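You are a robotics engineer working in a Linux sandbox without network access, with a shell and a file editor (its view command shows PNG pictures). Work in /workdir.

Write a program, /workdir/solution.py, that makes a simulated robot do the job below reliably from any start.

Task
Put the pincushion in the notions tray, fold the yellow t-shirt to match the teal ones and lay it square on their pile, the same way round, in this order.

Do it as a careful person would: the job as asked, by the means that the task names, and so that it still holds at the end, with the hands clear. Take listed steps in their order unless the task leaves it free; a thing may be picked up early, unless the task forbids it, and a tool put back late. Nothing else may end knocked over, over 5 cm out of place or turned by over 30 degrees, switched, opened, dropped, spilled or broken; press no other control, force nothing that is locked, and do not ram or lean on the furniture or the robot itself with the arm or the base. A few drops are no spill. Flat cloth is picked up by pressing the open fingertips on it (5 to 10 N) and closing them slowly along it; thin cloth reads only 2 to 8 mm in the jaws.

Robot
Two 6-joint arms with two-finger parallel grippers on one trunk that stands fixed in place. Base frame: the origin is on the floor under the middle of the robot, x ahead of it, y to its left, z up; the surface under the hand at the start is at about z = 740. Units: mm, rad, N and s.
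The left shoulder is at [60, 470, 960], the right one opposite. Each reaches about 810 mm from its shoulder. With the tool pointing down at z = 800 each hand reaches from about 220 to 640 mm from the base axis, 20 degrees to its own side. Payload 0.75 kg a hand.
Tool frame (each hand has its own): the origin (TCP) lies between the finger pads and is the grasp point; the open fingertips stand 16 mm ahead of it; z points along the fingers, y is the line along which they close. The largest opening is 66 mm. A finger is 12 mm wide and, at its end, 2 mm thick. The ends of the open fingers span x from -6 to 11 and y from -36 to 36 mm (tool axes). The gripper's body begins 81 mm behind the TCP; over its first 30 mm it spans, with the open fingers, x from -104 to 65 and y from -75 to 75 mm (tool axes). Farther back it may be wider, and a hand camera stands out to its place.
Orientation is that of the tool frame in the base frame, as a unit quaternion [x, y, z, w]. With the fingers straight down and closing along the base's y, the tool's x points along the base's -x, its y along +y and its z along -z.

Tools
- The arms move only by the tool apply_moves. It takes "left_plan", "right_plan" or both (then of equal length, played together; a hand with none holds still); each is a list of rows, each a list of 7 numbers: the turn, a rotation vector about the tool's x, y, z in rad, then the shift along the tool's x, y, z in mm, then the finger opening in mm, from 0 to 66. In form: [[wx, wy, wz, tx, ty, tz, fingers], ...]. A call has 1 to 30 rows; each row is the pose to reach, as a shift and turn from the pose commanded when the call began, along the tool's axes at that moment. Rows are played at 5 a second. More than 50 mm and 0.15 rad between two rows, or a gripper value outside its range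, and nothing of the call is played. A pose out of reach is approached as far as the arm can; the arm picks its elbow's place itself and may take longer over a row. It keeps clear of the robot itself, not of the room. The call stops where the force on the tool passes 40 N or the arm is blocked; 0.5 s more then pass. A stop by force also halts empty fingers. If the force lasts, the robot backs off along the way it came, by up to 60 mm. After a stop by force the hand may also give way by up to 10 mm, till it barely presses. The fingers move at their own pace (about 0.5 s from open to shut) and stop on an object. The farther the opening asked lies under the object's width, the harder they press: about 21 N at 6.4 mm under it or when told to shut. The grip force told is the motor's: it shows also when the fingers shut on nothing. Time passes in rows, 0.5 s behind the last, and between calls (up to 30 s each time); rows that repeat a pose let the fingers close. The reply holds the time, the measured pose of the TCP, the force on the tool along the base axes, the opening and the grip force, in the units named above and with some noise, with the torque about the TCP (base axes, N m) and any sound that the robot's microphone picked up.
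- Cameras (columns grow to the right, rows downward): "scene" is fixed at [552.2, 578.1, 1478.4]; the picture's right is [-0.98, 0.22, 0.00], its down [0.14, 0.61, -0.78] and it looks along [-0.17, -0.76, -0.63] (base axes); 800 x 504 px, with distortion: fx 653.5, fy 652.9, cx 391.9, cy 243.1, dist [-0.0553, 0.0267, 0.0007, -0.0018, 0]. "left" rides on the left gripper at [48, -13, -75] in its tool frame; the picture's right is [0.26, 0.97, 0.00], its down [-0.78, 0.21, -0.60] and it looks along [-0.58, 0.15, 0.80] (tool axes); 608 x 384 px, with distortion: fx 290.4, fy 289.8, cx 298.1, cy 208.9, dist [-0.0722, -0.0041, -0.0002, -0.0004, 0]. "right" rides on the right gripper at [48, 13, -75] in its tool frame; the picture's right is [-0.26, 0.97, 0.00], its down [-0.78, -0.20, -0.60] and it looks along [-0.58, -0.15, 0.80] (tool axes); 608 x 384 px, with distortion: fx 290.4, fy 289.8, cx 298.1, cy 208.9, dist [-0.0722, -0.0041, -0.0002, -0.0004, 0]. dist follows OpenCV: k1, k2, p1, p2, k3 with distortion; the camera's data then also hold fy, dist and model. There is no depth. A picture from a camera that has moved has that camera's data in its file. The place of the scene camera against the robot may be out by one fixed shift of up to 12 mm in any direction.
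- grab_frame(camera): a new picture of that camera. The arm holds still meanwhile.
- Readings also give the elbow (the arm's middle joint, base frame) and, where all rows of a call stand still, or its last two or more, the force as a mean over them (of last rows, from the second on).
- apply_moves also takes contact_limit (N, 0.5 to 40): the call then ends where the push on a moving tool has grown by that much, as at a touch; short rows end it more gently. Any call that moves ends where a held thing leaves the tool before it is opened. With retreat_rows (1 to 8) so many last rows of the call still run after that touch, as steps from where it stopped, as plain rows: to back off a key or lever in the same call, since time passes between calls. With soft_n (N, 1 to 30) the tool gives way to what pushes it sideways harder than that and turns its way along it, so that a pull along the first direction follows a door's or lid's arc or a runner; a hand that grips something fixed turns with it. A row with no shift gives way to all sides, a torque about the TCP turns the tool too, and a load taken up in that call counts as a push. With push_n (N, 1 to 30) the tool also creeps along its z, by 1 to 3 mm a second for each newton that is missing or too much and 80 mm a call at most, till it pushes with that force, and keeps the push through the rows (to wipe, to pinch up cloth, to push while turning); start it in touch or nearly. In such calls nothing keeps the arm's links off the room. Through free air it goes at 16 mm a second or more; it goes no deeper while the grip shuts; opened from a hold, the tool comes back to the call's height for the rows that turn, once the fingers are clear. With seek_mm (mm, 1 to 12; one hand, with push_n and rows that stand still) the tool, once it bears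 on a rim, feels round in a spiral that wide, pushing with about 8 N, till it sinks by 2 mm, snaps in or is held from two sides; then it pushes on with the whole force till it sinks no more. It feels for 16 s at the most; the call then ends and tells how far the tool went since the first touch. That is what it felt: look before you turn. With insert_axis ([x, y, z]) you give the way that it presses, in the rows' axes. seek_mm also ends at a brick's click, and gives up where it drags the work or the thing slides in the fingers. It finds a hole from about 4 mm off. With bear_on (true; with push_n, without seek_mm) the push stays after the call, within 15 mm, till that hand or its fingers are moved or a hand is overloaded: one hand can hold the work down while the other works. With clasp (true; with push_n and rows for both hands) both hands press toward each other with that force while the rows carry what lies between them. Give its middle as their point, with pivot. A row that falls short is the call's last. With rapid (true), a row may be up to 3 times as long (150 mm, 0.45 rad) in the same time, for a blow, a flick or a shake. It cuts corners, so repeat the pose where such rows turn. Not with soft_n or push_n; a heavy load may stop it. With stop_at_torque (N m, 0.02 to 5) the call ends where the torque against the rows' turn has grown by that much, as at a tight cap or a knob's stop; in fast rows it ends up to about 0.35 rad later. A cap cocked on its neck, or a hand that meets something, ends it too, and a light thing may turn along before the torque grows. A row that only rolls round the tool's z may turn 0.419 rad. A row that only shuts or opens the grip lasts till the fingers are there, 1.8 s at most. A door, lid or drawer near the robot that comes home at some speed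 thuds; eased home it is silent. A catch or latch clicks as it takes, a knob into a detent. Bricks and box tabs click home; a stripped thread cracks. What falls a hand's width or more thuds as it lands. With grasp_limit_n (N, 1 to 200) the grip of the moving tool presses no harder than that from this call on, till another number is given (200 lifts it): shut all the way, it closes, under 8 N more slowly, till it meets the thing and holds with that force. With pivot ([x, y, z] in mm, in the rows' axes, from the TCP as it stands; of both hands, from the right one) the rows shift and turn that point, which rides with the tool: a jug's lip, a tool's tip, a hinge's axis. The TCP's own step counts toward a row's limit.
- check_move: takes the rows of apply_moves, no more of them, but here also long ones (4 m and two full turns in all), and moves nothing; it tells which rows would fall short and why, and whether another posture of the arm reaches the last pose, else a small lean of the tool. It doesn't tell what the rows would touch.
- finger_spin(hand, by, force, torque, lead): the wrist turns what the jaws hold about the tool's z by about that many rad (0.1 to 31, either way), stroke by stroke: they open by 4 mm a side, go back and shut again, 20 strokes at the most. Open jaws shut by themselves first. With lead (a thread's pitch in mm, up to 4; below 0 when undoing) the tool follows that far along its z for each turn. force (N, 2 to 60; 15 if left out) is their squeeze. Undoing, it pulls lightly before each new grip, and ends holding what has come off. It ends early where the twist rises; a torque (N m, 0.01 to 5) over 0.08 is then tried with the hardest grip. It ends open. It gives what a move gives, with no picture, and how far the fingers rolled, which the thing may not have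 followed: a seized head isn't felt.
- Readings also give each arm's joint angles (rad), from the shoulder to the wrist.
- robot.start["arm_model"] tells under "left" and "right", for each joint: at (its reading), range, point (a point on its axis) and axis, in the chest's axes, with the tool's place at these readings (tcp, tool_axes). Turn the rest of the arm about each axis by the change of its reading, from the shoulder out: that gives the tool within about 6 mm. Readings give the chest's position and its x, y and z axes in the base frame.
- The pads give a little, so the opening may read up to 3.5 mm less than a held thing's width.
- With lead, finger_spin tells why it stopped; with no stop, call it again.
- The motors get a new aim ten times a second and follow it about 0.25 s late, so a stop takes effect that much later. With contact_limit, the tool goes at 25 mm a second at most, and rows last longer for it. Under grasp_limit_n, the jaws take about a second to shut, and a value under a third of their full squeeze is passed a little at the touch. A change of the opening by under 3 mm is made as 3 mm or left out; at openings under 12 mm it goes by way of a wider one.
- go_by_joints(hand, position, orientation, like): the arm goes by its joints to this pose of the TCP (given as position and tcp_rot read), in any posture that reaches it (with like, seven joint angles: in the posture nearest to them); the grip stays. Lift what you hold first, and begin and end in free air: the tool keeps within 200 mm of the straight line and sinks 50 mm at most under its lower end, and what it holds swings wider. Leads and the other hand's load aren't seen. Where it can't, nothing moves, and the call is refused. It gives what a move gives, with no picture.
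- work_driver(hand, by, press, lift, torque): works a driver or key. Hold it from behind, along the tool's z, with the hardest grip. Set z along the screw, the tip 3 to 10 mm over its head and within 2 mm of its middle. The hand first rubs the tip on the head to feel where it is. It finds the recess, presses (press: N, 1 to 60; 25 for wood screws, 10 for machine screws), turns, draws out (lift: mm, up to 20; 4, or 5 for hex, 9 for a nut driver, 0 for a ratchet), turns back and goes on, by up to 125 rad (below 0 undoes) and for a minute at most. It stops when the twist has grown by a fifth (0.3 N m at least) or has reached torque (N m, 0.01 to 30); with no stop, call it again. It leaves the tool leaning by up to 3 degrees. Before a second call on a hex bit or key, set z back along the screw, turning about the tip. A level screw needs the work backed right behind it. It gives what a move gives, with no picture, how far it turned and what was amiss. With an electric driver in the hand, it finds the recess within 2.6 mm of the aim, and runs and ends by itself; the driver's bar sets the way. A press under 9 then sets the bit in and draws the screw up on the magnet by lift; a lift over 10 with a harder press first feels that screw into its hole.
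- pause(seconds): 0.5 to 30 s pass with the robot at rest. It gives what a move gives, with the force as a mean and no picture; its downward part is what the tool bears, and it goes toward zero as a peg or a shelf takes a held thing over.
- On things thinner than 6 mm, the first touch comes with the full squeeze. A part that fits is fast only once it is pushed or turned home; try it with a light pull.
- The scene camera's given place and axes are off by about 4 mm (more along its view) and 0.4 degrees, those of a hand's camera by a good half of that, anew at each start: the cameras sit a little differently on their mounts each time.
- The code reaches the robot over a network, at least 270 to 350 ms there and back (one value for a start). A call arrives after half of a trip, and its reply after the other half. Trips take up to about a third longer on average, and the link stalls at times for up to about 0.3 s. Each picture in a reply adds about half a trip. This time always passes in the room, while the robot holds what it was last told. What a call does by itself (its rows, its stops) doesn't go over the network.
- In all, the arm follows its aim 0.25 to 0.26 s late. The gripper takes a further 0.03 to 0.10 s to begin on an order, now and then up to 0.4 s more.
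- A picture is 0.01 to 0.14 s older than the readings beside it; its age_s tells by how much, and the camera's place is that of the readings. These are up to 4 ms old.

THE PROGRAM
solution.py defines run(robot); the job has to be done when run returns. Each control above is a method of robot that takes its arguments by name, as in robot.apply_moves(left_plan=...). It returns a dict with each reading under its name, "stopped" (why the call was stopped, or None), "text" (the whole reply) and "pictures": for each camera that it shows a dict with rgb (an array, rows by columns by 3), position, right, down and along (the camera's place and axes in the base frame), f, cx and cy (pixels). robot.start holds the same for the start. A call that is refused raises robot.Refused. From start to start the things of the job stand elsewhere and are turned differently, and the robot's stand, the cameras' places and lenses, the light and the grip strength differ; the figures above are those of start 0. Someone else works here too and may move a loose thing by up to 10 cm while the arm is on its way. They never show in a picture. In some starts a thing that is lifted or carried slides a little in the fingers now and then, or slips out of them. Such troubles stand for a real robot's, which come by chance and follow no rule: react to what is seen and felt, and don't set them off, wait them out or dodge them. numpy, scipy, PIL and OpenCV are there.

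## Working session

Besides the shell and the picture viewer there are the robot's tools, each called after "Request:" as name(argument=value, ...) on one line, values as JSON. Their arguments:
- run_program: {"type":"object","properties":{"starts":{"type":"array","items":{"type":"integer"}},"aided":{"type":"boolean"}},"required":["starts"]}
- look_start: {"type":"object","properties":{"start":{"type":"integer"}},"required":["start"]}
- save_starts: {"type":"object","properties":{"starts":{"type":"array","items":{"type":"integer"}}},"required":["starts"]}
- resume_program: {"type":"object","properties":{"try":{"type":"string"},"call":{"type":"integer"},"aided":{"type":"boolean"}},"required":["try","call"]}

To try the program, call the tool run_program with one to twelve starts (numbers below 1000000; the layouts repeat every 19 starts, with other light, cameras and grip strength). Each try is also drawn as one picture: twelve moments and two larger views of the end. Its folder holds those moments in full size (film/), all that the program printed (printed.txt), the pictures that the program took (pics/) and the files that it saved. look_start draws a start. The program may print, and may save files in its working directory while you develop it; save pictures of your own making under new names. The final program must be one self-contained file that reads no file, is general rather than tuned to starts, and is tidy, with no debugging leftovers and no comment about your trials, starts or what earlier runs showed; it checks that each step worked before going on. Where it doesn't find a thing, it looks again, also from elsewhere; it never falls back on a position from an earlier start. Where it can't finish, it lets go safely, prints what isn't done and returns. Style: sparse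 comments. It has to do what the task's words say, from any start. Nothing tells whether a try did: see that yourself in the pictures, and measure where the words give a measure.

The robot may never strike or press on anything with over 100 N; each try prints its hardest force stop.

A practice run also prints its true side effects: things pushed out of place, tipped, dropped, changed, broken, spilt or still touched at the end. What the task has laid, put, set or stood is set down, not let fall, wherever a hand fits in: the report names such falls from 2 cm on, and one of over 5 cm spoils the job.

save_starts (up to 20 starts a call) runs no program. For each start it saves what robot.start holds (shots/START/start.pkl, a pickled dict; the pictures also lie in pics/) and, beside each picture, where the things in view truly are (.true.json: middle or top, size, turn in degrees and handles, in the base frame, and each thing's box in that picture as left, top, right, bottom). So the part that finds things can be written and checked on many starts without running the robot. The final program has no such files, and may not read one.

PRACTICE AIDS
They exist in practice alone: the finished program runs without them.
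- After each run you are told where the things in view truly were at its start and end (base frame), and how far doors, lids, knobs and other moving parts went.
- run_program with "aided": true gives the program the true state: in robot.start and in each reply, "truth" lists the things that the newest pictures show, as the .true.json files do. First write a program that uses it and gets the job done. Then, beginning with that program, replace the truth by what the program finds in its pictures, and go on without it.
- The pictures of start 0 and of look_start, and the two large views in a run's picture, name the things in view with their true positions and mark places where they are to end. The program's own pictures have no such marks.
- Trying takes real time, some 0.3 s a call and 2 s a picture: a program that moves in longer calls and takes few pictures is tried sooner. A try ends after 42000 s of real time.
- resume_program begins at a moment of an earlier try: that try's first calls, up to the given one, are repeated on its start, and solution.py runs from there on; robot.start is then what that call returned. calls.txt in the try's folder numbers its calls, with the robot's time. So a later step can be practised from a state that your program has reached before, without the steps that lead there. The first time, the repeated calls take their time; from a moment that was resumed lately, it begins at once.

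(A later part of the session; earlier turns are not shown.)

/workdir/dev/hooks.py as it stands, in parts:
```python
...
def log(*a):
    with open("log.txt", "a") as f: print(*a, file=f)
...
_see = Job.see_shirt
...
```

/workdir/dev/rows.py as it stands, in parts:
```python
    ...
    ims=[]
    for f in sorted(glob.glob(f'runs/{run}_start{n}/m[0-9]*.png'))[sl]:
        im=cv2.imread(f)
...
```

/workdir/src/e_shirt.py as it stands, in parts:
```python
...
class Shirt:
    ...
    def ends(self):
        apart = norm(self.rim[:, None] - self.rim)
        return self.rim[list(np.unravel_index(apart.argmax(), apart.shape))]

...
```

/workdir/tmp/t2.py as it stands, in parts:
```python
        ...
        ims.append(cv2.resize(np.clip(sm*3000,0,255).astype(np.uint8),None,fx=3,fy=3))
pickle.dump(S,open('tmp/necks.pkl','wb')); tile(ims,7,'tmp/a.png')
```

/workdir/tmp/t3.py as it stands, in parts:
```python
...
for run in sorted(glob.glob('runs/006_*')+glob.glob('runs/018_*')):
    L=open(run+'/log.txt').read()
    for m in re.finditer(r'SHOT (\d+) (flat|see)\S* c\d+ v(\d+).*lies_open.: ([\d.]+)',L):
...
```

Request:
run_program(starts=[0,1,2,4,6,8,9,11,12,13,14,17], aided=true)

```text
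start 0: the program ran to its end; ended at 291 s after 136 calls; force stops 0; side effects: none; picture: runs/019_start0/film.png
truly, at the start (base frame, mm): pincushion middle [277.0, 97.0, 756.0], turned -112.0 degrees; notions tray top [617.0, -439.0, 745.0], turned -54.0 degrees; yellow t-shirt middle [506.0, -80.0, 770.0], its own corners (two of the hem, then the upper outer ends) [[451.0, -97.0, 741.0], [463.0, -34.0, 741.0], [487.0, 16.0, 741.0], [551.0, -97.0, 741.0]], the middle of its top edge [494.0, -28.0, 773.0], 22% lying open; folded teal t-shirt middle [393.0, -470.0, 770.0], turned -97.0 degrees; folded teal t-shirt middle [385.0, -476.0, 750.0], turned -100.0 degrees; notions tray middle [617.0, -439.0, 751.0], turned -54.0 degrees; binding reel middle [658.0, -471.0, 753.0], turned -69.0 degrees
truly, at the end (base frame, mm): pincushion middle [597.0, -421.0, 761.0], turned -177.0 degrees; notions tray top [617.0, -439.0, 745.0], turned -54.0 degrees; yellow t-shirt middle [379.0, -468.0, 797.0], its own corners (two of the hem, then the upper outer ends) [[394.0, -404.0, 782.0], [392.0, -518.0, 782.0], [425.0, -440.0, 794.0], [418.0, -495.0, 807.0]], the middle of its top edge [479.0, -470.0, 782.0], 29% lying open; folded teal t-shirt middle [393.0, -470.0, 770.0], turned -97.0 degrees; folded teal t-shirt middle [385.0, -476.0, 750.0], turned -100.0 degrees
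wall 2453 t 289.0

start 1: the program ran to its end; ended at 284 s after 133 calls; force stops 0; side effects: none; picture: runs/019_start1/film.png
truly, at the start (base frame, mm): pincushion middle [306.0, 87.0, 756.0], turned 37.0 degrees; notions tray top [605.0, -369.0, 745.0], turned -76.0 degrees; yellow t-shirt middle [426.0, -86.0, 770.0], its own corners (two of the hem, then the upper outer ends) [[381.0, -121.0, 741.0], [370.0, -58.0, 741.0], [375.0, -3.0, 741.0], [474.0, -87.0, 741.0]], the middle of its top edge [396.0, -43.0, 772.0], 21% lying open; folded teal t-shirt middle [365.0, -385.0, 770.0], turned -70.0 degrees; folded teal t-shirt middle [362.0, -390.0, 750.0], turned -72.0 degrees; notions tray middle [605.0, -369.0, 751.0], turned -76.0 degrees; binding reel middle [632.0, -414.0, 753.0], turned -91.0 degrees
truly, at the end (base frame, mm): pincushion middle [598.0, -343.0, 761.0], turned -16.0 degrees; notions tray top [605.0, -369.0, 745.0], turned -76.0 degrees; yellow t-shirt middle [355.0, -383.0, 796.0], its own corners (two of the hem, then the upper outer ends) [[387.0, -277.0, 760.0], [387.0, -426.0, 782.0], [387.0, -373.0, 793.0], [402.0, -381.0, 798.0]], the middle of its top edge [432.0, -370.0, 782.0], 27% lying open; folded teal t-shirt middle [365.0, -385.0, 770.0], turned -70.0 degrees; folded teal t-shirt middle [362.0, -390.0, 750.0], turned -72.0 degrees; ball of yarn middle [710.0, 460.0, 1149.0], turned 6.0 degrees
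wall 2503 t 281.5

start 2: the program ran to its end; ended at 293 s after 141 calls; force stops 0; side effects: none; picture: runs/019_start2/film.png
truly, at the start (base frame, mm): pincushion middle [290.0, 159.0, 756.0], turned 124.0 degrees; notions tray top [538.0, -276.0, 745.0], turned -96.0 degrees; yellow t-shirt middle [355.0, -55.0, 770.0], its own corners (two of the hem, then the upper outer ends) [[298.0, -60.0, 741.0], [323.0, -1.0, 741.0], [357.0, 43.0, 741.0], [395.0, -81.0, 741.0]], the middle of its top edge [354.0, -2.0, 773.0], 22% lying open; folded teal t-shirt middle [327.0, -316.0, 770.0], turned -75.0 degrees; folded teal t-shirt middle [323.0, -320.0, 750.0], turned -78.0 degrees; notions tray middle [538.0, -276.0, 751.0], turned -96.0 degrees; binding reel middle [548.0, -327.0, 753.0], turned -111.0 degrees
truly, at the end (base frame, mm): pincushion middle [517.0, -278.0, 761.0], turned 77.0 degrees; notions tray top [537.0, -276.0, 745.0], turned -96.0 degrees; yellow t-shirt middle [316.0, -326.0, 799.0], its own corners (two of the hem, then the upper outer ends) [[326.0, -269.0, 782.0], [362.0, -353.0, 782.0], [341.0, -273.0, 795.0], [344.0, -352.0, 818.0]], the middle of its top edge [403.0, -280.0, 787.0], 26% lying open; folded teal t-shirt middle [327.0, -316.0, 770.0], turned -75.0 degrees; folded teal t-shirt middle [323.0, -320.0, 750.0], turned -78.0 degrees
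wall 2548 t 291.4

start 4: the program ran to its end; ended at 295 s after 136 calls; force stops 0; side effects: none; picture: runs/019_start4/film.png
truly, at the start (base frame, mm): pincushion middle [285.0, 117.0, 756.0], turned 53.0 degrees; notions tray top [616.0, -370.0, 745.0], turned -72.0 degrees; yellow t-shirt middle [424.0, -6.0, 770.0], its own corners (two of the hem, then the upper outer ends) [[381.0, -43.0, 741.0], [366.0, 19.0, 741.0], [367.0, 74.0, 741.0], [472.0, -3.0, 741.0]], the middle of its top edge [391.0, 36.0, 772.0], 21% lying open; folded teal t-shirt middle [398.0, -420.0, 770.0], turned -82.0 degrees; folded teal t-shirt middle [393.0, -425.0, 750.0], turned -85.0 degrees; notions tray middle [616.0, -370.0, 751.0], turned -72.0 degrees; binding reel middle [646.0, -413.0, 753.0], turned -87.0 degrees; fabric bolt middle [800.0, -501.0, 794.0], turned -90.0 degrees; fabric bolt middle [800.0, -509.0, 758.0], turned -93.0 degrees
truly, at the end (base frame, mm): pincushion middle [605.0, -343.0, 761.0], turned -4.0 degrees; notions tray top [616.0, -370.0, 745.0], turned -72.0 degrees; yellow t-shirt middle [387.0, -423.0, 798.0], its own corners (two of the hem, then the upper outer ends) [[356.0, -338.0, 780.0], [440.0, -425.0, 786.0], [428.0, -370.0, 785.0], [418.0, -441.0, 806.0]], the middle of its top edge [491.0, -408.0, 782.0], 28% lying open; folded teal t-shirt middle [398.0, -420.0, 770.0], turned -82.0 degrees; folded teal t-shirt middle [393.0, -425.0, 750.0], turned -85.0 degrees; ball of yarn middle [710.0, 460.0, 1149.0], turned 6.0 degrees
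wall 2513 t 292.6

start 6: the program ran to its end; ended at 334 s after 148 calls; force stops 0; side effects: none; picture: runs/019_start6/film.png
truly, at the start (base frame, mm): pincushion middle [270.0, 206.0, 756.0], turned -138.0 degrees; notions tray top [606.0, -446.0, 745.0], turned -126.0 degrees; yellow t-shirt middle [382.0, -97.0, 770.0], its own corners (two of the hem, then the upper outer ends) [[332.0, -123.0, 741.0], [332.0, -59.0, 741.0], [346.0, -6.0, 741.0], [429.0, -105.0, 741.0]], the middle of its top edge [361.0, -48.0, 772.0], 22% lying open; folded teal t-shirt middle [363.0, -457.0, 770.0], turned -76.0 degrees; folded teal t-shirt middle [359.0, -461.0, 750.0], turned -79.0 degrees; notions tray middle [606.0, -446.0, 751.0], turned -126.0 degrees; binding reel middle [589.0, -495.0, 753.0], turned -141.0 degrees
truly, at the end (base frame, mm): pincushion middle [625.0, -421.0, 761.0], turned 152.0 degrees; notions tray top [607.0, -445.0, 745.0], turned -126.0 degrees; yellow t-shirt middle [346.0, -426.0, 788.0], its own corners (two of the hem, then the upper outer ends) [[390.0, -320.0, 748.0], [433.0, -437.0, 786.0], [384.0, -413.0, 798.0], [331.0, -368.0, 769.0]], the middle of its top edge [444.0, -406.0, 782.0], 31% lying open; folded teal t-shirt middle [363.0, -457.0, 770.0], turned -76.0 degrees; folded teal t-shirt middle [359.0, -461.0, 750.0], turned -79.0 degrees
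wall 2519 t 331.8

start 8: the program ran to its end; ended at 288 s after 140 calls; force stops 0; side effects: none; picture: runs/019_start8/film.png
truly, at the start (base frame, mm): pincushion middle [327.0, 175.0, 756.0], turned -85.0 degrees; notions tray top [648.0, -386.0, 745.0], turned -126.0 degrees; yellow t-shirt middle [441.0, -43.0, 770.0], its own corners (two of the hem, then the upper outer ends) [[385.0, -55.0, 741.0], [403.0, 7.0, 741.0], [431.0, 54.0, 741.0], [483.0, -65.0, 741.0]], the middle of its top edge [433.0, 9.0, 773.0], 22% lying open; folded teal t-shirt middle [425.0, -396.0, 770.0], turned -92.0 degrees; folded teal t-shirt middle [419.0, -403.0, 750.0], turned -95.0 degrees
truly, at the end (base frame, mm): pincushion middle [665.0, -358.0, 761.0], turned -144.0 degrees; notions tray top [648.0, -386.0, 745.0], turned -126.0 degrees; yellow t-shirt middle [424.0, -387.0, 789.0], its own corners (two of the hem, then the upper outer ends) [[439.0, -273.0, 744.0], [433.0, -405.0, 782.0], [478.0, -419.0, 788.0], [471.0, -234.0, 743.0]], the middle of its top edge [498.0, -452.0, 782.0], 36% lying open; folded teal t-shirt middle [425.0, -396.0, 770.0], turned -92.0 degrees; folded teal t-shirt middle [419.0, -403.0, 750.0], turned -95.0 degrees
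wall 2434 t 286.7

start 9: the program ran to its end; ended at 361 s after 162 calls; force stops 0; side effects: none; picture: runs/019_start9/film.png
truly, at the start (base frame, mm): pincushion middle [258.0, 177.0, 756.0], turned 13.0 degrees; notions tray top [617.0, -445.0, 745.0], turned -96.0 degrees; yellow t-shirt middle [476.0, -86.0, 770.0], its own corners (two of the hem, then the upper outer ends) [[424.0, -109.0, 741.0], [429.0, -45.0, 741.0], [448.0, 7.0, 741.0], [522.0, -99.0, 741.0]], the middle of its top edge [459.0, -36.0, 772.0], 21% lying open; folded teal t-shirt middle [391.0, -417.0, 770.0], turned -67.0 degrees; folded teal t-shirt middle [388.0, -421.0, 750.0], turned -70.0 degrees; notions tray middle [617.0, -445.0, 751.0], turned -96.0 degrees
truly, at the end (base frame, mm): pincushion middle [620.0, -416.0, 761.0], turned -55.0 degrees; notions tray top [617.0, -445.0, 745.0], turned -96.0 degrees; yellow t-shirt middle [365.0, -390.0, 788.0], its own corners (two of the hem, then the upper outer ends) [[295.0, -253.0, 751.0], [347.0, -293.0, 743.0], [407.0, -376.0, 782.0], [420.0, -443.0, 790.0]], the middle of its top edge [477.0, -380.0, 789.0], 32% lying open; folded teal t-shirt middle [391.0, -417.0, 770.0], turned -67.0 degrees; folded teal t-shirt middle [388.0, -421.0, 750.0], turned -70.0 degrees; ball of yarn middle [710.0, 460.0, 1149.0], turned 6.0 degrees
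wall 2843 t 359.7

start 11: the program ran to its end; ended at 369 s after 162 calls; force stops 0; side effects: none; picture: runs/019_start11/film.png
truly, at the start (base frame, mm): pincushion middle [291.0, 281.0, 756.0], turned -164.0 degrees; notions tray top [559.0, -308.0, 745.0], turned -102.0 degrees; yellow t-shirt middle [370.0, -57.0, 770.0], its own corners (two of the hem, then the upper outer ends) [[317.0, -80.0, 741.0], [322.0, -16.0, 741.0], [340.0, 36.0, 741.0], [416.0, -69.0, 741.0]], the middle of its top edge [351.0, -7.0, 773.0], 22% lying open; folded teal t-shirt middle [299.0, -260.0, 770.0], turned -86.0 degrees; folded teal t-shirt middle [295.0, -267.0, 750.0], turned -89.0 degrees; notions tray middle [559.0, -308.0, 751.0], turned -102.0 degrees; binding reel middle [563.0, -360.0, 753.0], turned -117.0 degrees
truly, at the end (base frame, mm): pincushion middle [566.0, -281.0, 761.0], turned 127.0 degrees; notions tray top [559.0, -308.0, 745.0], turned -102.0 degrees; yellow t-shirt middle [287.0, -276.0, 796.0], its own corners (two of the hem, then the upper outer ends) [[309.0, -140.0, 756.0], [306.0, -288.0, 782.0], [335.0, -239.0, 782.0], [329.0, -316.0, 809.0]], the middle of its top edge [385.0, -282.0, 791.0], 28% lying open; folded teal t-shirt middle [299.0, -260.0, 770.0], turned -86.0 degrees; folded teal t-shirt middle [295.0, -267.0, 750.0], turned -89.0 degrees; ball of yarn middle [660.0, 510.0, 1149.0], turned 6.0 degrees
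wall 2883 t 366.9

start 12: the program ran to its end; ended at 311 s after 151 calls; force stops 0; side effects: none; picture: runs/019_start12/film.png
truly, at the start (base frame, mm): pincushion middle [347.0, 258.0, 756.0], turned -101.0 degrees; notions tray top [554.0, -243.0, 745.0], turned -84.0 degrees; yellow t-shirt middle [494.0, 44.0, 770.0], its own corners (two of the hem, then the upper outer ends) [[443.0, 18.0, 741.0], [444.0, 82.0, 741.0], [459.0, 135.0, 741.0], [541.0, 35.0, 741.0]], the middle of its top edge [473.0, 93.0, 773.0], 22% lying open; folded teal t-shirt middle [343.0, -369.0, 770.0], turned -91.0 degrees; folded teal t-shirt middle [337.0, -376.0, 750.0], turned -94.0 degrees; notions tray middle [554.0, -243.0, 751.0], turned -84.0 degrees; binding reel middle [574.0, -291.0, 753.0], turned -99.0 degrees
truly, at the end (base frame, mm): pincushion middle [535.0, -241.0, 761.0], turned -168.0 degrees; notions tray top [554.0, -244.0, 745.0], turned -84.0 degrees; yellow t-shirt middle [331.0, -370.0, 798.0], its own corners (two of the hem, then the upper outer ends) [[362.0, -296.0, 769.0], [356.0, -392.0, 782.0], [393.0, -387.0, 790.0], [355.0, -374.0, 810.0]], the middle of its top edge [420.0, -355.0, 782.0], 27% lying open; folded teal t-shirt middle [344.0, -386.0, 770.0], turned -88.0 degrees; folded teal t-shirt middle [337.0, -377.0, 750.0], turned -94.0 degrees; notions tray middle [554.0, -244.0, 751.0], turned -84.0 degrees; binding reel middle [574.0, -292.0, 753.0], turned -99.0 degrees
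wall 2547 t 309.0

start 13: the program ran to its end; ended at 397 s after 172 calls; force stops 0; side effects: none; picture: runs/019_start13/film.png
truly, at the start (base frame, mm): pincushion middle [247.0, 214.0, 756.0], turned -125.0 degrees; notions tray top [551.0, -396.0, 745.0], turned -63.0 degrees; yellow t-shirt middle [394.0, 4.0, 770.0], its own corners (two of the hem, then the upper outer ends) [[348.0, -29.0, 741.0], [339.0, 34.0, 741.0], [345.0, 89.0, 741.0], [442.0, 3.0, 741.0]], the middle of its top edge [365.0, 49.0, 772.0], 21% lying open; folded teal t-shirt middle [316.0, -424.0, 770.0], turned -89.0 degrees; notions tray middle [551.0, -396.0, 751.0], turned -63.0 degrees; folded teal t-shirt middle [312.0, -431.0, 750.0], turned -91.0 degrees; binding reel middle [587.0, -434.0, 753.0], turned -78.0 degrees; fabric bolt middle [750.0, -451.0, 794.0], turned -90.0 degrees; fabric bolt middle [750.0, -459.0, 758.0], turned -93.0 degrees
truly, at the end (base frame, mm): pincushion middle [533.0, -383.0, 761.0], turned -178.0 degrees; notions tray top [551.0, -396.0, 745.0], turned -63.0 degrees; yellow t-shirt middle [306.0, -416.0, 796.0], its own corners (two of the hem, then the upper outer ends) [[369.0, -329.0, 767.0], [349.0, -454.0, 787.0], [348.0, -396.0, 789.0], [339.0, -441.0, 808.0]], the middle of its top edge [398.0, -422.0, 783.0], 29% lying open; folded teal t-shirt middle [316.0, -424.0, 770.0], turned -89.0 degrees; folded teal t-shirt middle [312.0, -431.0, 750.0], turned -91.0 degrees
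wall 2967 t 394.9

start 14: the program ran to its end; ended at 347 s after 139 calls; force stops 0; side effects: none; picture: runs/019_start14/film.png
truly, at the start (base frame, mm): pincushion middle [427.0, 165.0, 756.0], turned -106.0 degrees; notions tray top [609.0, -320.0, 745.0], turned -62.0 degrees; yellow t-shirt middle [494.0, -9.0, 770.0], its own corners (two of the hem, then the upper outer ends) [[439.0, -27.0, 741.0], [449.0, 36.0, 741.0], [471.0, 86.0, 741.0], [539.0, -24.0, 741.0]], the middle of its top edge [479.0, 42.0, 772.0], 22% lying open; folded teal t-shirt middle [375.0, -326.0, 770.0], turned -102.0 degrees; folded teal t-shirt middle [366.0, -332.0, 750.0], turned -104.0 degrees
truly, at the end (base frame, mm): pincushion middle [594.0, -296.0, 761.0], turned -177.0 degrees; notions tray top [609.0, -320.0, 745.0], turned -62.0 degrees; yellow t-shirt middle [430.0, 33.0, 747.0], its own corners (two of the hem, then the upper outer ends) [[240.0, 127.0, 742.0], [235.0, -86.0, 749.0], [542.0, -34.0, 759.0], [508.0, 152.0, 741.0]], the middle of its top edge [613.0, -10.0, 745.0], 73% lying open; folded teal t-shirt middle [375.0, -326.0, 770.0], turned -102.0 degrees; folded teal t-shirt middle [366.0, -332.0, 750.0], turned -104.0 degrees; notions tray middle [609.0, -320.0, 751.0], turned -62.0 degrees
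b, *a, **k); log(f"< {name}", r if isinstance(r, (bool, type(None))) else ""); return r
                                          ~^^^^^^^^^^^^^^
  File "solution.py", line 1047, in spread
    raise Failed("the t-shirt could not be spread out")
<run_path>.Failed: the t-shirt could not be spread out

wall 2956 t 346.9

start 17: the program ran to its end; ended at 342 s after 138 calls; force stops 0; side effects: none; picture: runs/019_start17/film.png
truly, at the start (base frame, mm): pincushion middle [318.0, 205.0, 756.0], turned 129.0 degrees; notions tray top [559.0, -352.0, 745.0], turned -74.0 degrees; yellow t-shirt middle [360.0, -60.0, 770.0], its own corners (two of the hem, then the upper outer ends) [[306.0, -78.0, 741.0], [316.0, -15.0, 741.0], [339.0, 35.0, 741.0], [405.0, -76.0, 741.0]], the middle of its top edge [346.0, -9.0, 773.0], 21% lying open; folded teal t-shirt middle [314.0, -347.0, 770.0], turned -79.0 degrees; folded teal t-shirt middle [309.0, -352.0, 750.0], turned -81.0 degrees
truly, at the end (base frame, mm): pincushion middle [546.0, -329.0, 761.0], turned 61.0 degrees; yellow t-shirt middle [365.0, 79.0, 755.0], its own corners (two of the hem, then the upper outer ends) [[414.0, -84.0, 743.0], [335.0, 17.0, 756.0], [392.0, 189.0, 752.0], [379.0, -25.0, 745.0]], the middle of its top edge [253.0, 86.0, 748.0], 36% lying open
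b, *a, **k); log(f"< {name}", r if isinstance(r, (bool, type(None))) else ""); return r
                                          ~^^^^^^^^^^^^^^
  File "solution.py", line 1047, in spread
    raise Failed("the t-shirt could not be spread out")
<run_path>.Failed: the t-shirt could not be spread out

wall 3034 t 342.1
```

```bash
cd /workdir && cat > dev/ends.py <<'E'
import sys,glob,cv2,numpy as np
# ends.py run starts : packet before | end mosaic | end scene crop
run=sys.argv[1]; tiles=[]
for n in sys.argv[2].split(','):
    d=f'runs/{run}_start{n}'; fs=sorted(glob.glob(d+'/m[0-9]*_end.png')); see=sorted(glob.glob(d+'/m[0-9]*_see.png'))
    if not fs: continue
    a=cv2.imread(see[-1]); a=cv2.resize(a[10:,25:315],(290,290))
    b=cv2.resize(cv2.imread(fs[-1]),(290,290),interpolation=cv2.INTER_CUBIC)
    var=[l for l in open(d+'/log.txt') if l.startswith('VAR')]
    t=np.hstack([a,b]); cv2.putText(t,n+' '+(var[0][4:].strip() if var else ''),(3,14),0,0.5,(0,140,0),1); tiles.append(t)
while len(tiles)%3: tiles.append(0*tiles[0])
cv2.imwrite('tmp/a.png',np.vstack([np.hstack(tiles[i:i+3]) for i in range(0,len(tiles),3)]))
E
python3 dev/ends.py 019 0,11,4,13,6,9,1,12,2,8; grep -h "NOTE\|^VAR" runs/019_start*/log.txt | grep "packet\|VAR" | cut -c1-200
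```

```text
VAR ('p', 105)
NOTE packet [420.3  24.2] 2.0 [172. 176. 178. 180. 182. 184. 184. 184. 180. 176. 178. 182.] [-94.1 -92.7  98.2  93.8]
VAR ('s', 100, 65)
NOTE packet [405.6  22.6] 3.5 [168.1 170.1 172.1 174.1 176.1 178.1 182.  188.  188.1 184.  174.  160.1] [-95.7 -93.9 105.5  94.6]
VAR ('p', 105)
NOTE packet [418.4  54.1] 3.8 [182.  188.1 194.1 200.1 202.1 204.1 206.1 212.1 226.1 230.3 230.3 226.3] [ -95.  -122.3  102.5  118.1]
VAR ('s', 100, 65)
NOTE packet [410.5  52.7] -3.2 [166.5 166.5 166.1 166.4 168.1 168.4 170.4 178.6 186.6 190.6 190.4 189.9] [-99.4 -98.5 102.9  96.7]
VAR ('p', 135)
NOTE packet [411.   27.1] 5.3 [171.1 173.1 174.9 175.1 176.5 177.7 177.7 183.1 197.4 196.  192.  187.3] [-96.  -99.8  97.6 103.5]
VAR ('s', 165, 70)
VAR ('s', 115, 80)
VAR ('s', 135, 75)
NOTE packet [417.1  36.7] -3.7 [158.2 156.2 156.4 158.4 162.3 172.3 174.5 174.2 162.5 162.5 162.5 160.5] [-104.3  -84.6  105.6   89.5]
VAR ('p', 135)
NOTE packet [418.2  27.7] 1.5 [154.8 155.5 157.  159.4 160.6 162.8 180.7 181.4 181.4 179.4 167.4 170.9] [-97.6 -91.7  98.6  96.3]
VAR ('p', 175)
NOTE packet [416.7  38. ] -1.5 [156.  156.  158.  156.1 160.  162.1 164.1 166.  166.1 166.1 164.1 164. ] [-94.1 -83.6  98.4  83.9]
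VAR ('s', 135, 60)
NOTE packet [434.6  36.3] 3.0 [225.5 231.7 237.2 245.4 253.8 263.5 273.6 282.2 284.6 278.5 274.5 268.5] [ -97.3 -142.   102.8  145.8]
VAR ('p', 175)
NOTE packet [411.6  31.3] -6.1 [152.5 154.2 156.3 158.4 170.3 172.2 171.9 169.9 167.9 166.4 166.3 166.5] [-95.6 -84.7  99.1  89.8]
```

View /workdir/tmp/a.png

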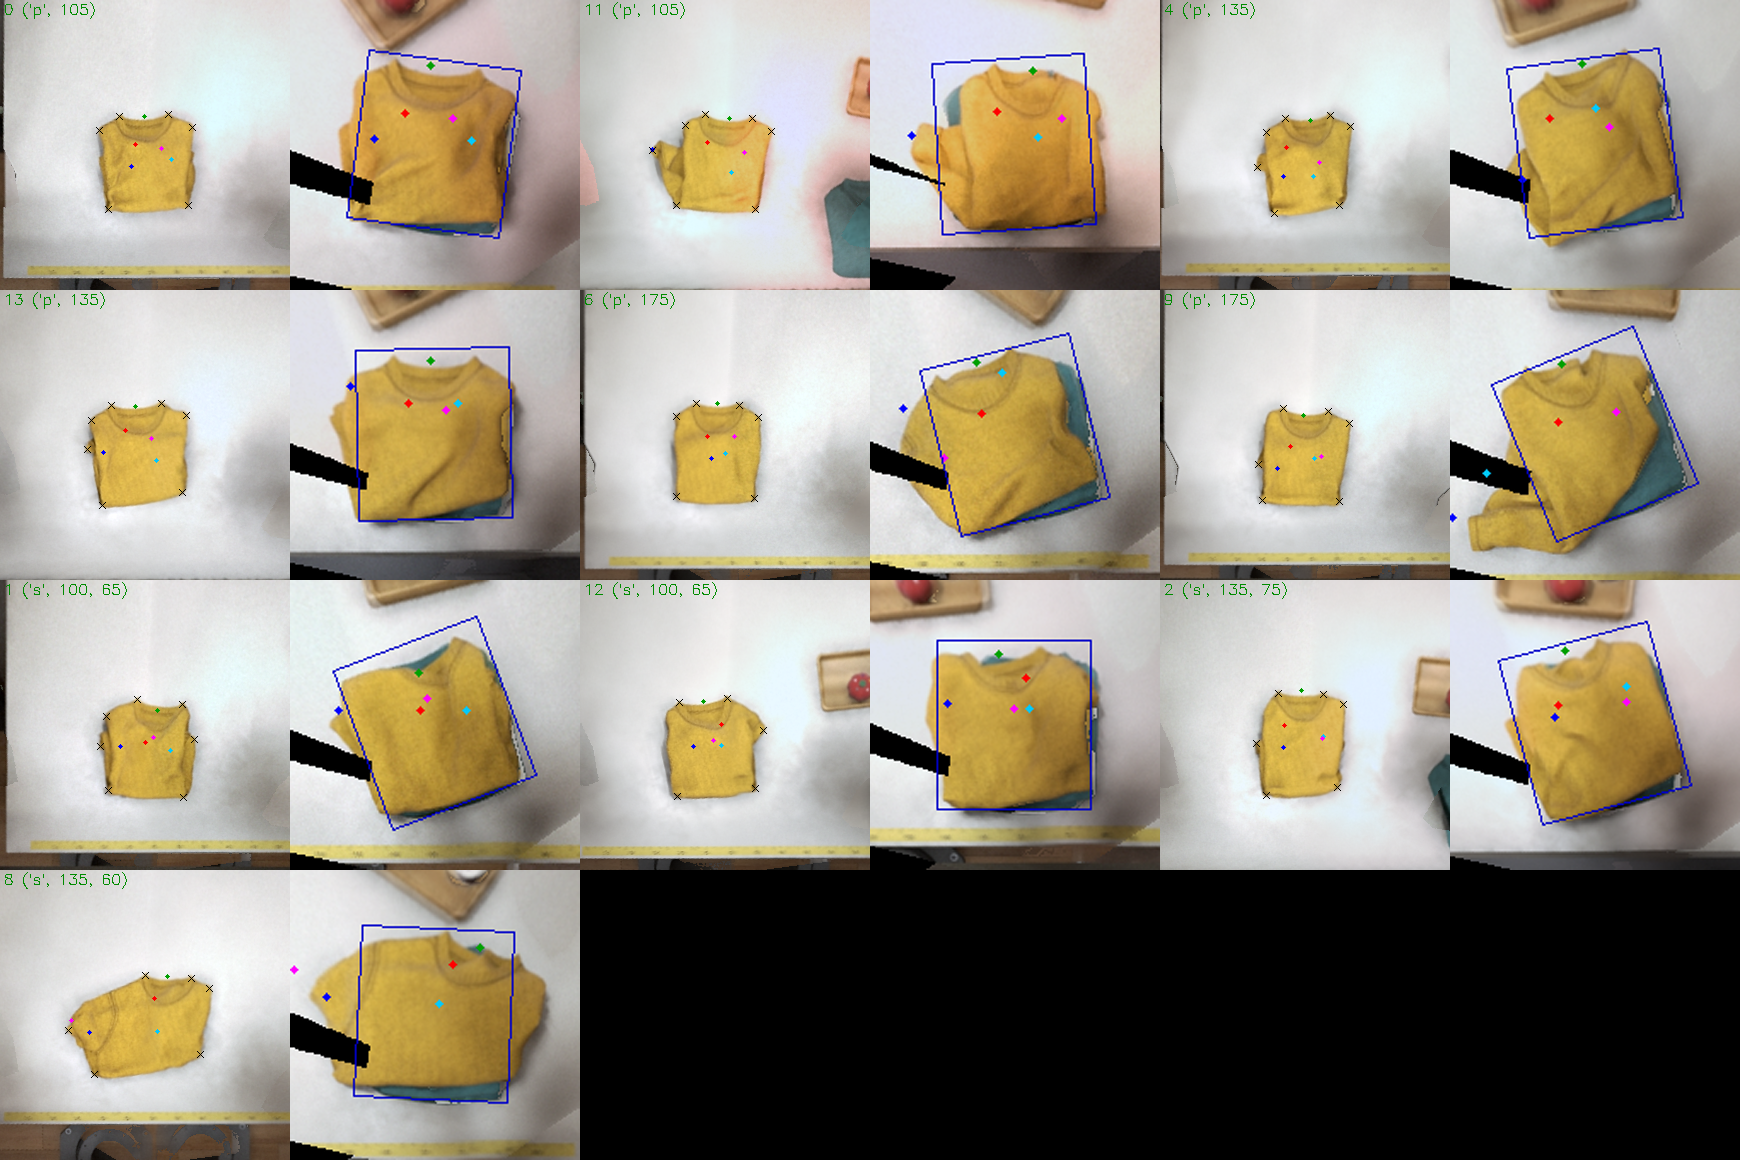

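```bash
cd /workdir && cat > dev/stg.py <<'E'
import sys,glob,cv2,numpy as np
run=sys.argv[1]; kind=sys.argv[3] if len(sys.argv)>3 else 'l'; rows=[]
for n in sys.argv[2].split(','):
    ims=[]
    for f in sorted(glob.glob(f'runs/{run}_start{n}/s[0-9]*.png')):
        if f.endswith('_l.png')!=(kind=='l'): continue
        im=cv2.imread(f)
        if kind=='l': im=im[0:260,170:470]
        else:
            x0,y0,x1,y1=map(int,kind.split(',')); im=im[y0:y1,x0:x1]
        s=300/im.shape[1]; im=cv2.resize(im,None,fx=s,fy=s,interpolation=cv2.INTER_CUBIC); cv2.putText(im,n+':'+f.split('/')[-1][1:-4],(3,14),0,0.5,(0,160,0),1); ims.append(im)
    if ims: rows.append(np.hstack(ims[-6:]))
W=max(r.shape[1] for r in rows); cv2.imwrite('tmp/a.png',np.vstack([cv2.copyMakeBorder(r,0,0,0,W-r.shape[1],0) for r in rows]))
E
python3 dev/stg.py 019 0,4,1,12,2 l; cp tmp/a.png tmp/b.png; python3 dev/stg.py 019 0,4,1,12,2 330,130,560,330
```

```text
(no output)
```

View /workdir/tmp/b.png

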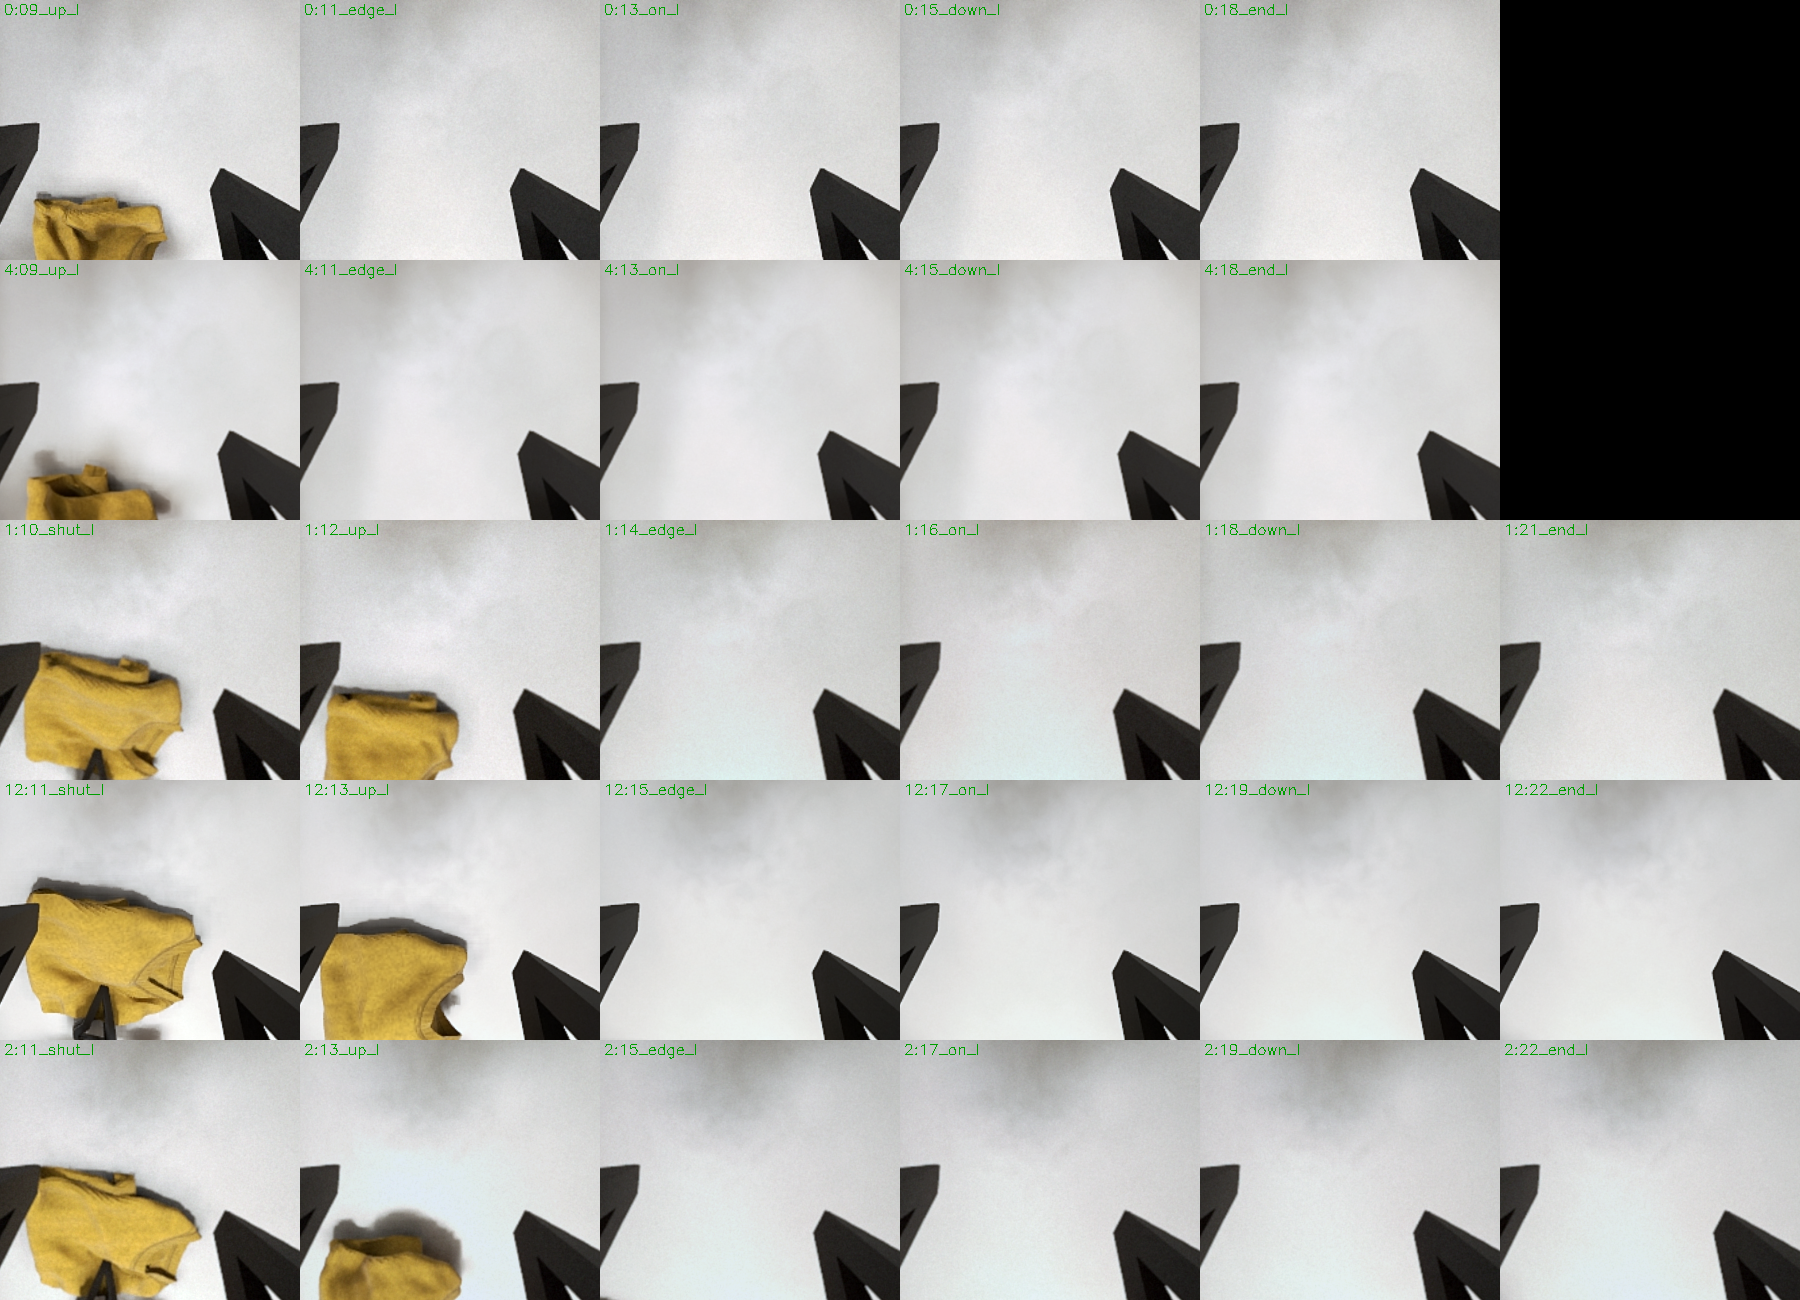

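View /workdir/tmp/a.png

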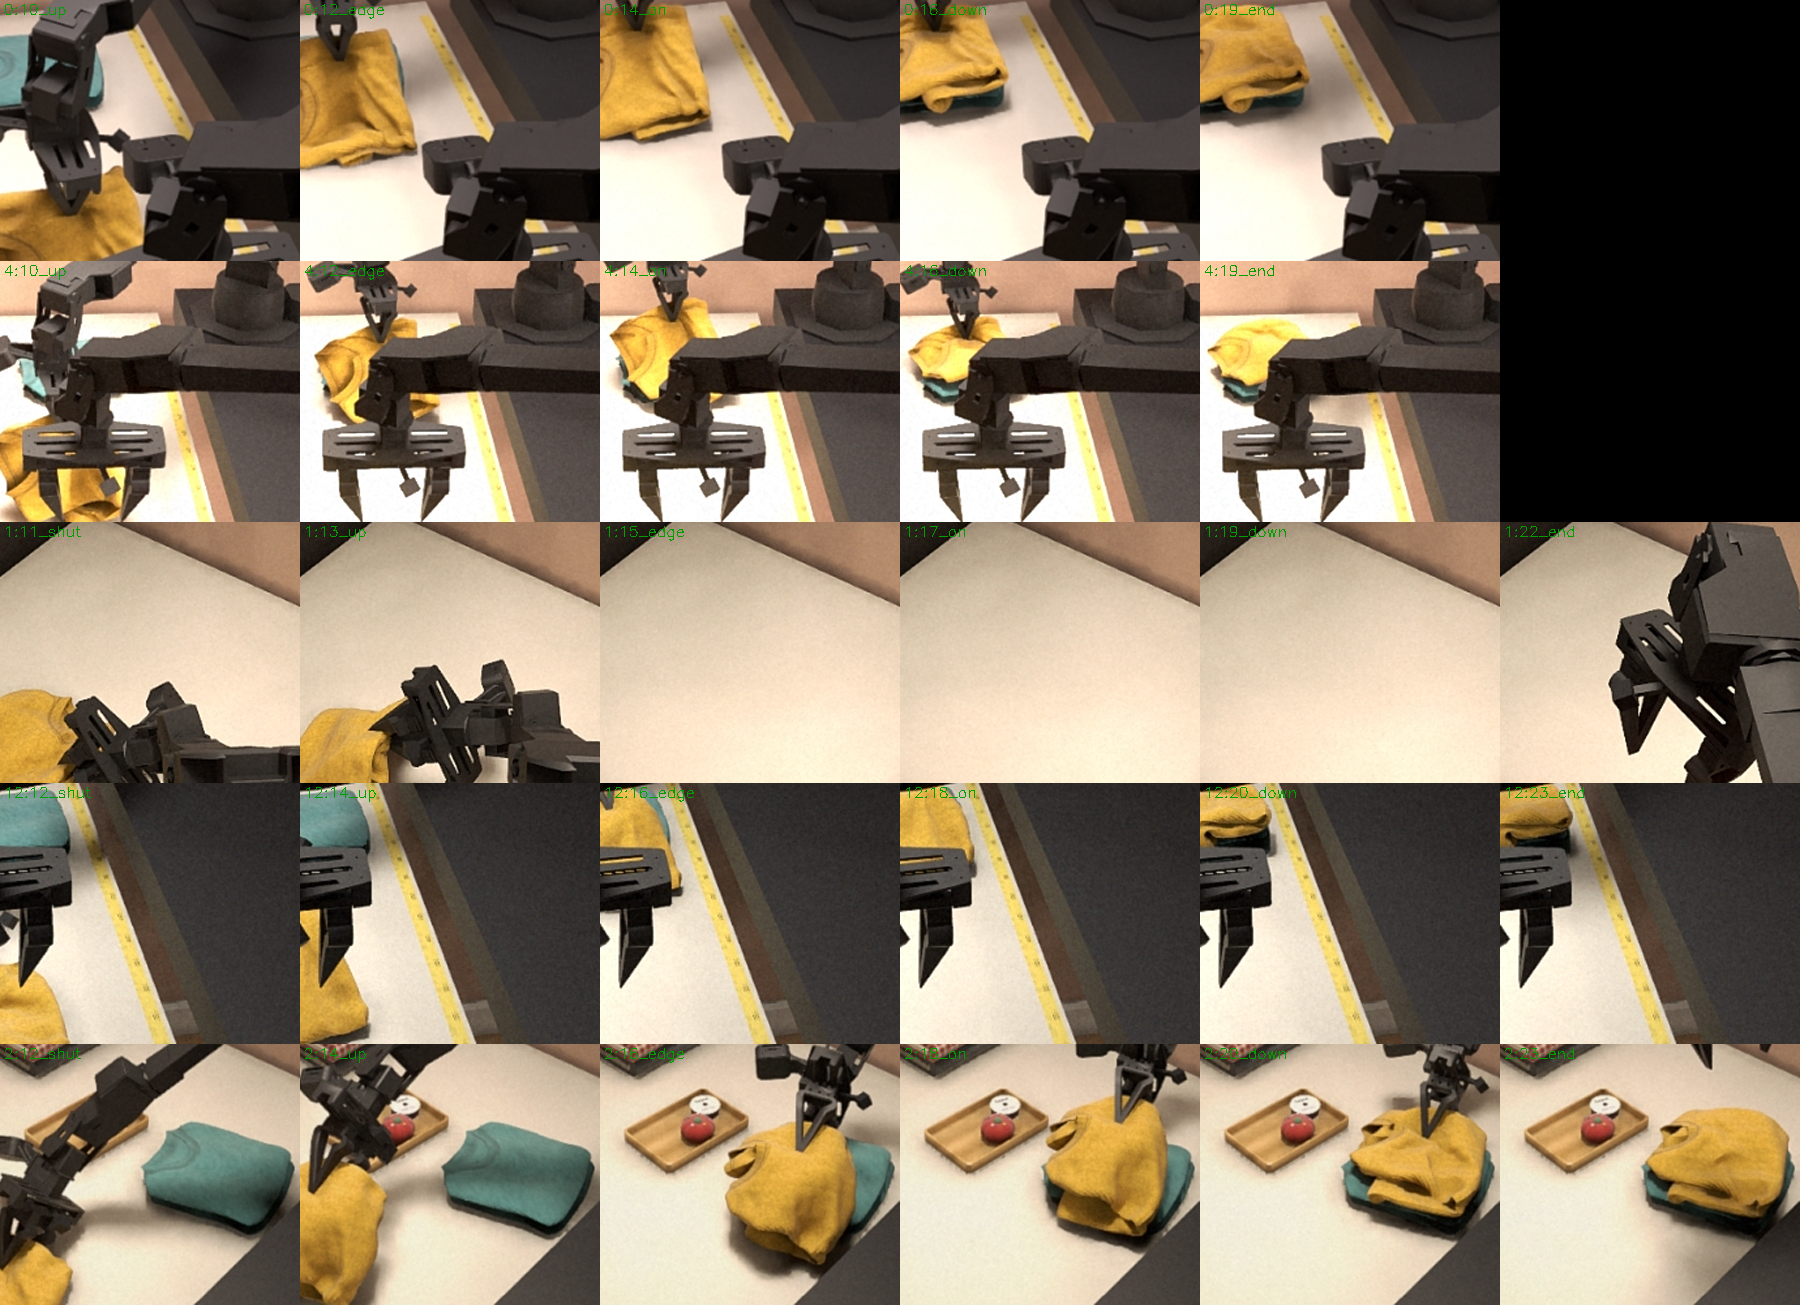

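```bash
cd /workdir && ls runs/019_start0 runs/019_start0/film | head -80; python3 - <<'E'
import cv2
im=cv2.imread('/workdir/runs/019_start0/film.png'); print(im.shape)
E
```

```text
runs/019_start0:
calls.txt
film
film.png
log.txt
m01_see.png
m02_see.png
m03_see.png
m04_see.png
m05_see.png
m06_see.png
m07_see.png
m08_see.png
m17_end.png
pics
printed.txt
s09_up_l.png
s10_up.png
s11_edge_l.png
s12_edge.png
s13_on_l.png
s14_on.png
s15_down_l.png
s16_down.png
s18_end_l.png
s19_end.png
solution.py
state.pkl
v001_left.pkl
v002_left.pkl
v003_left.pkl
v004_left.pkl
v005_left.pkl
v006_right.pkl
v007_right.pkl
v008_right.pkl
v009_right.pkl
v010_right.pkl
v011_right.pkl
v012_left.pkl
v013_right.pkl
v014_left.pkl
v015_right.pkl
v016_right.pkl
v017_right.pkl
v018_left.pkl
v019_right.pkl
v020_right.pkl
v021_left.pkl
v022_right.pkl
v023_left.pkl
v024_right.pkl
v025_left.pkl
v026_right.pkl
v027_left.pkl
v028_right.pkl
v029_left.pkl
v030_right.pkl
v031_left.pkl
v032_right.pkl
v033_left.pkl
v034_right.pkl
v035_left.pkl
v036_right.pkl
v037_right.pkl
v038_right.pkl
v039_left.pkl
v040_left.pkl
v041_left.pkl
v042_left.pkl
v043_right.pkl
v044_right.pkl
v045_right.pkl
v046_right.pkl
v047_right.pkl
v048_left.pkl

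runs/019_start0/film:
00_0s.png
01_20s.png
(1000, 1280, 3)
```

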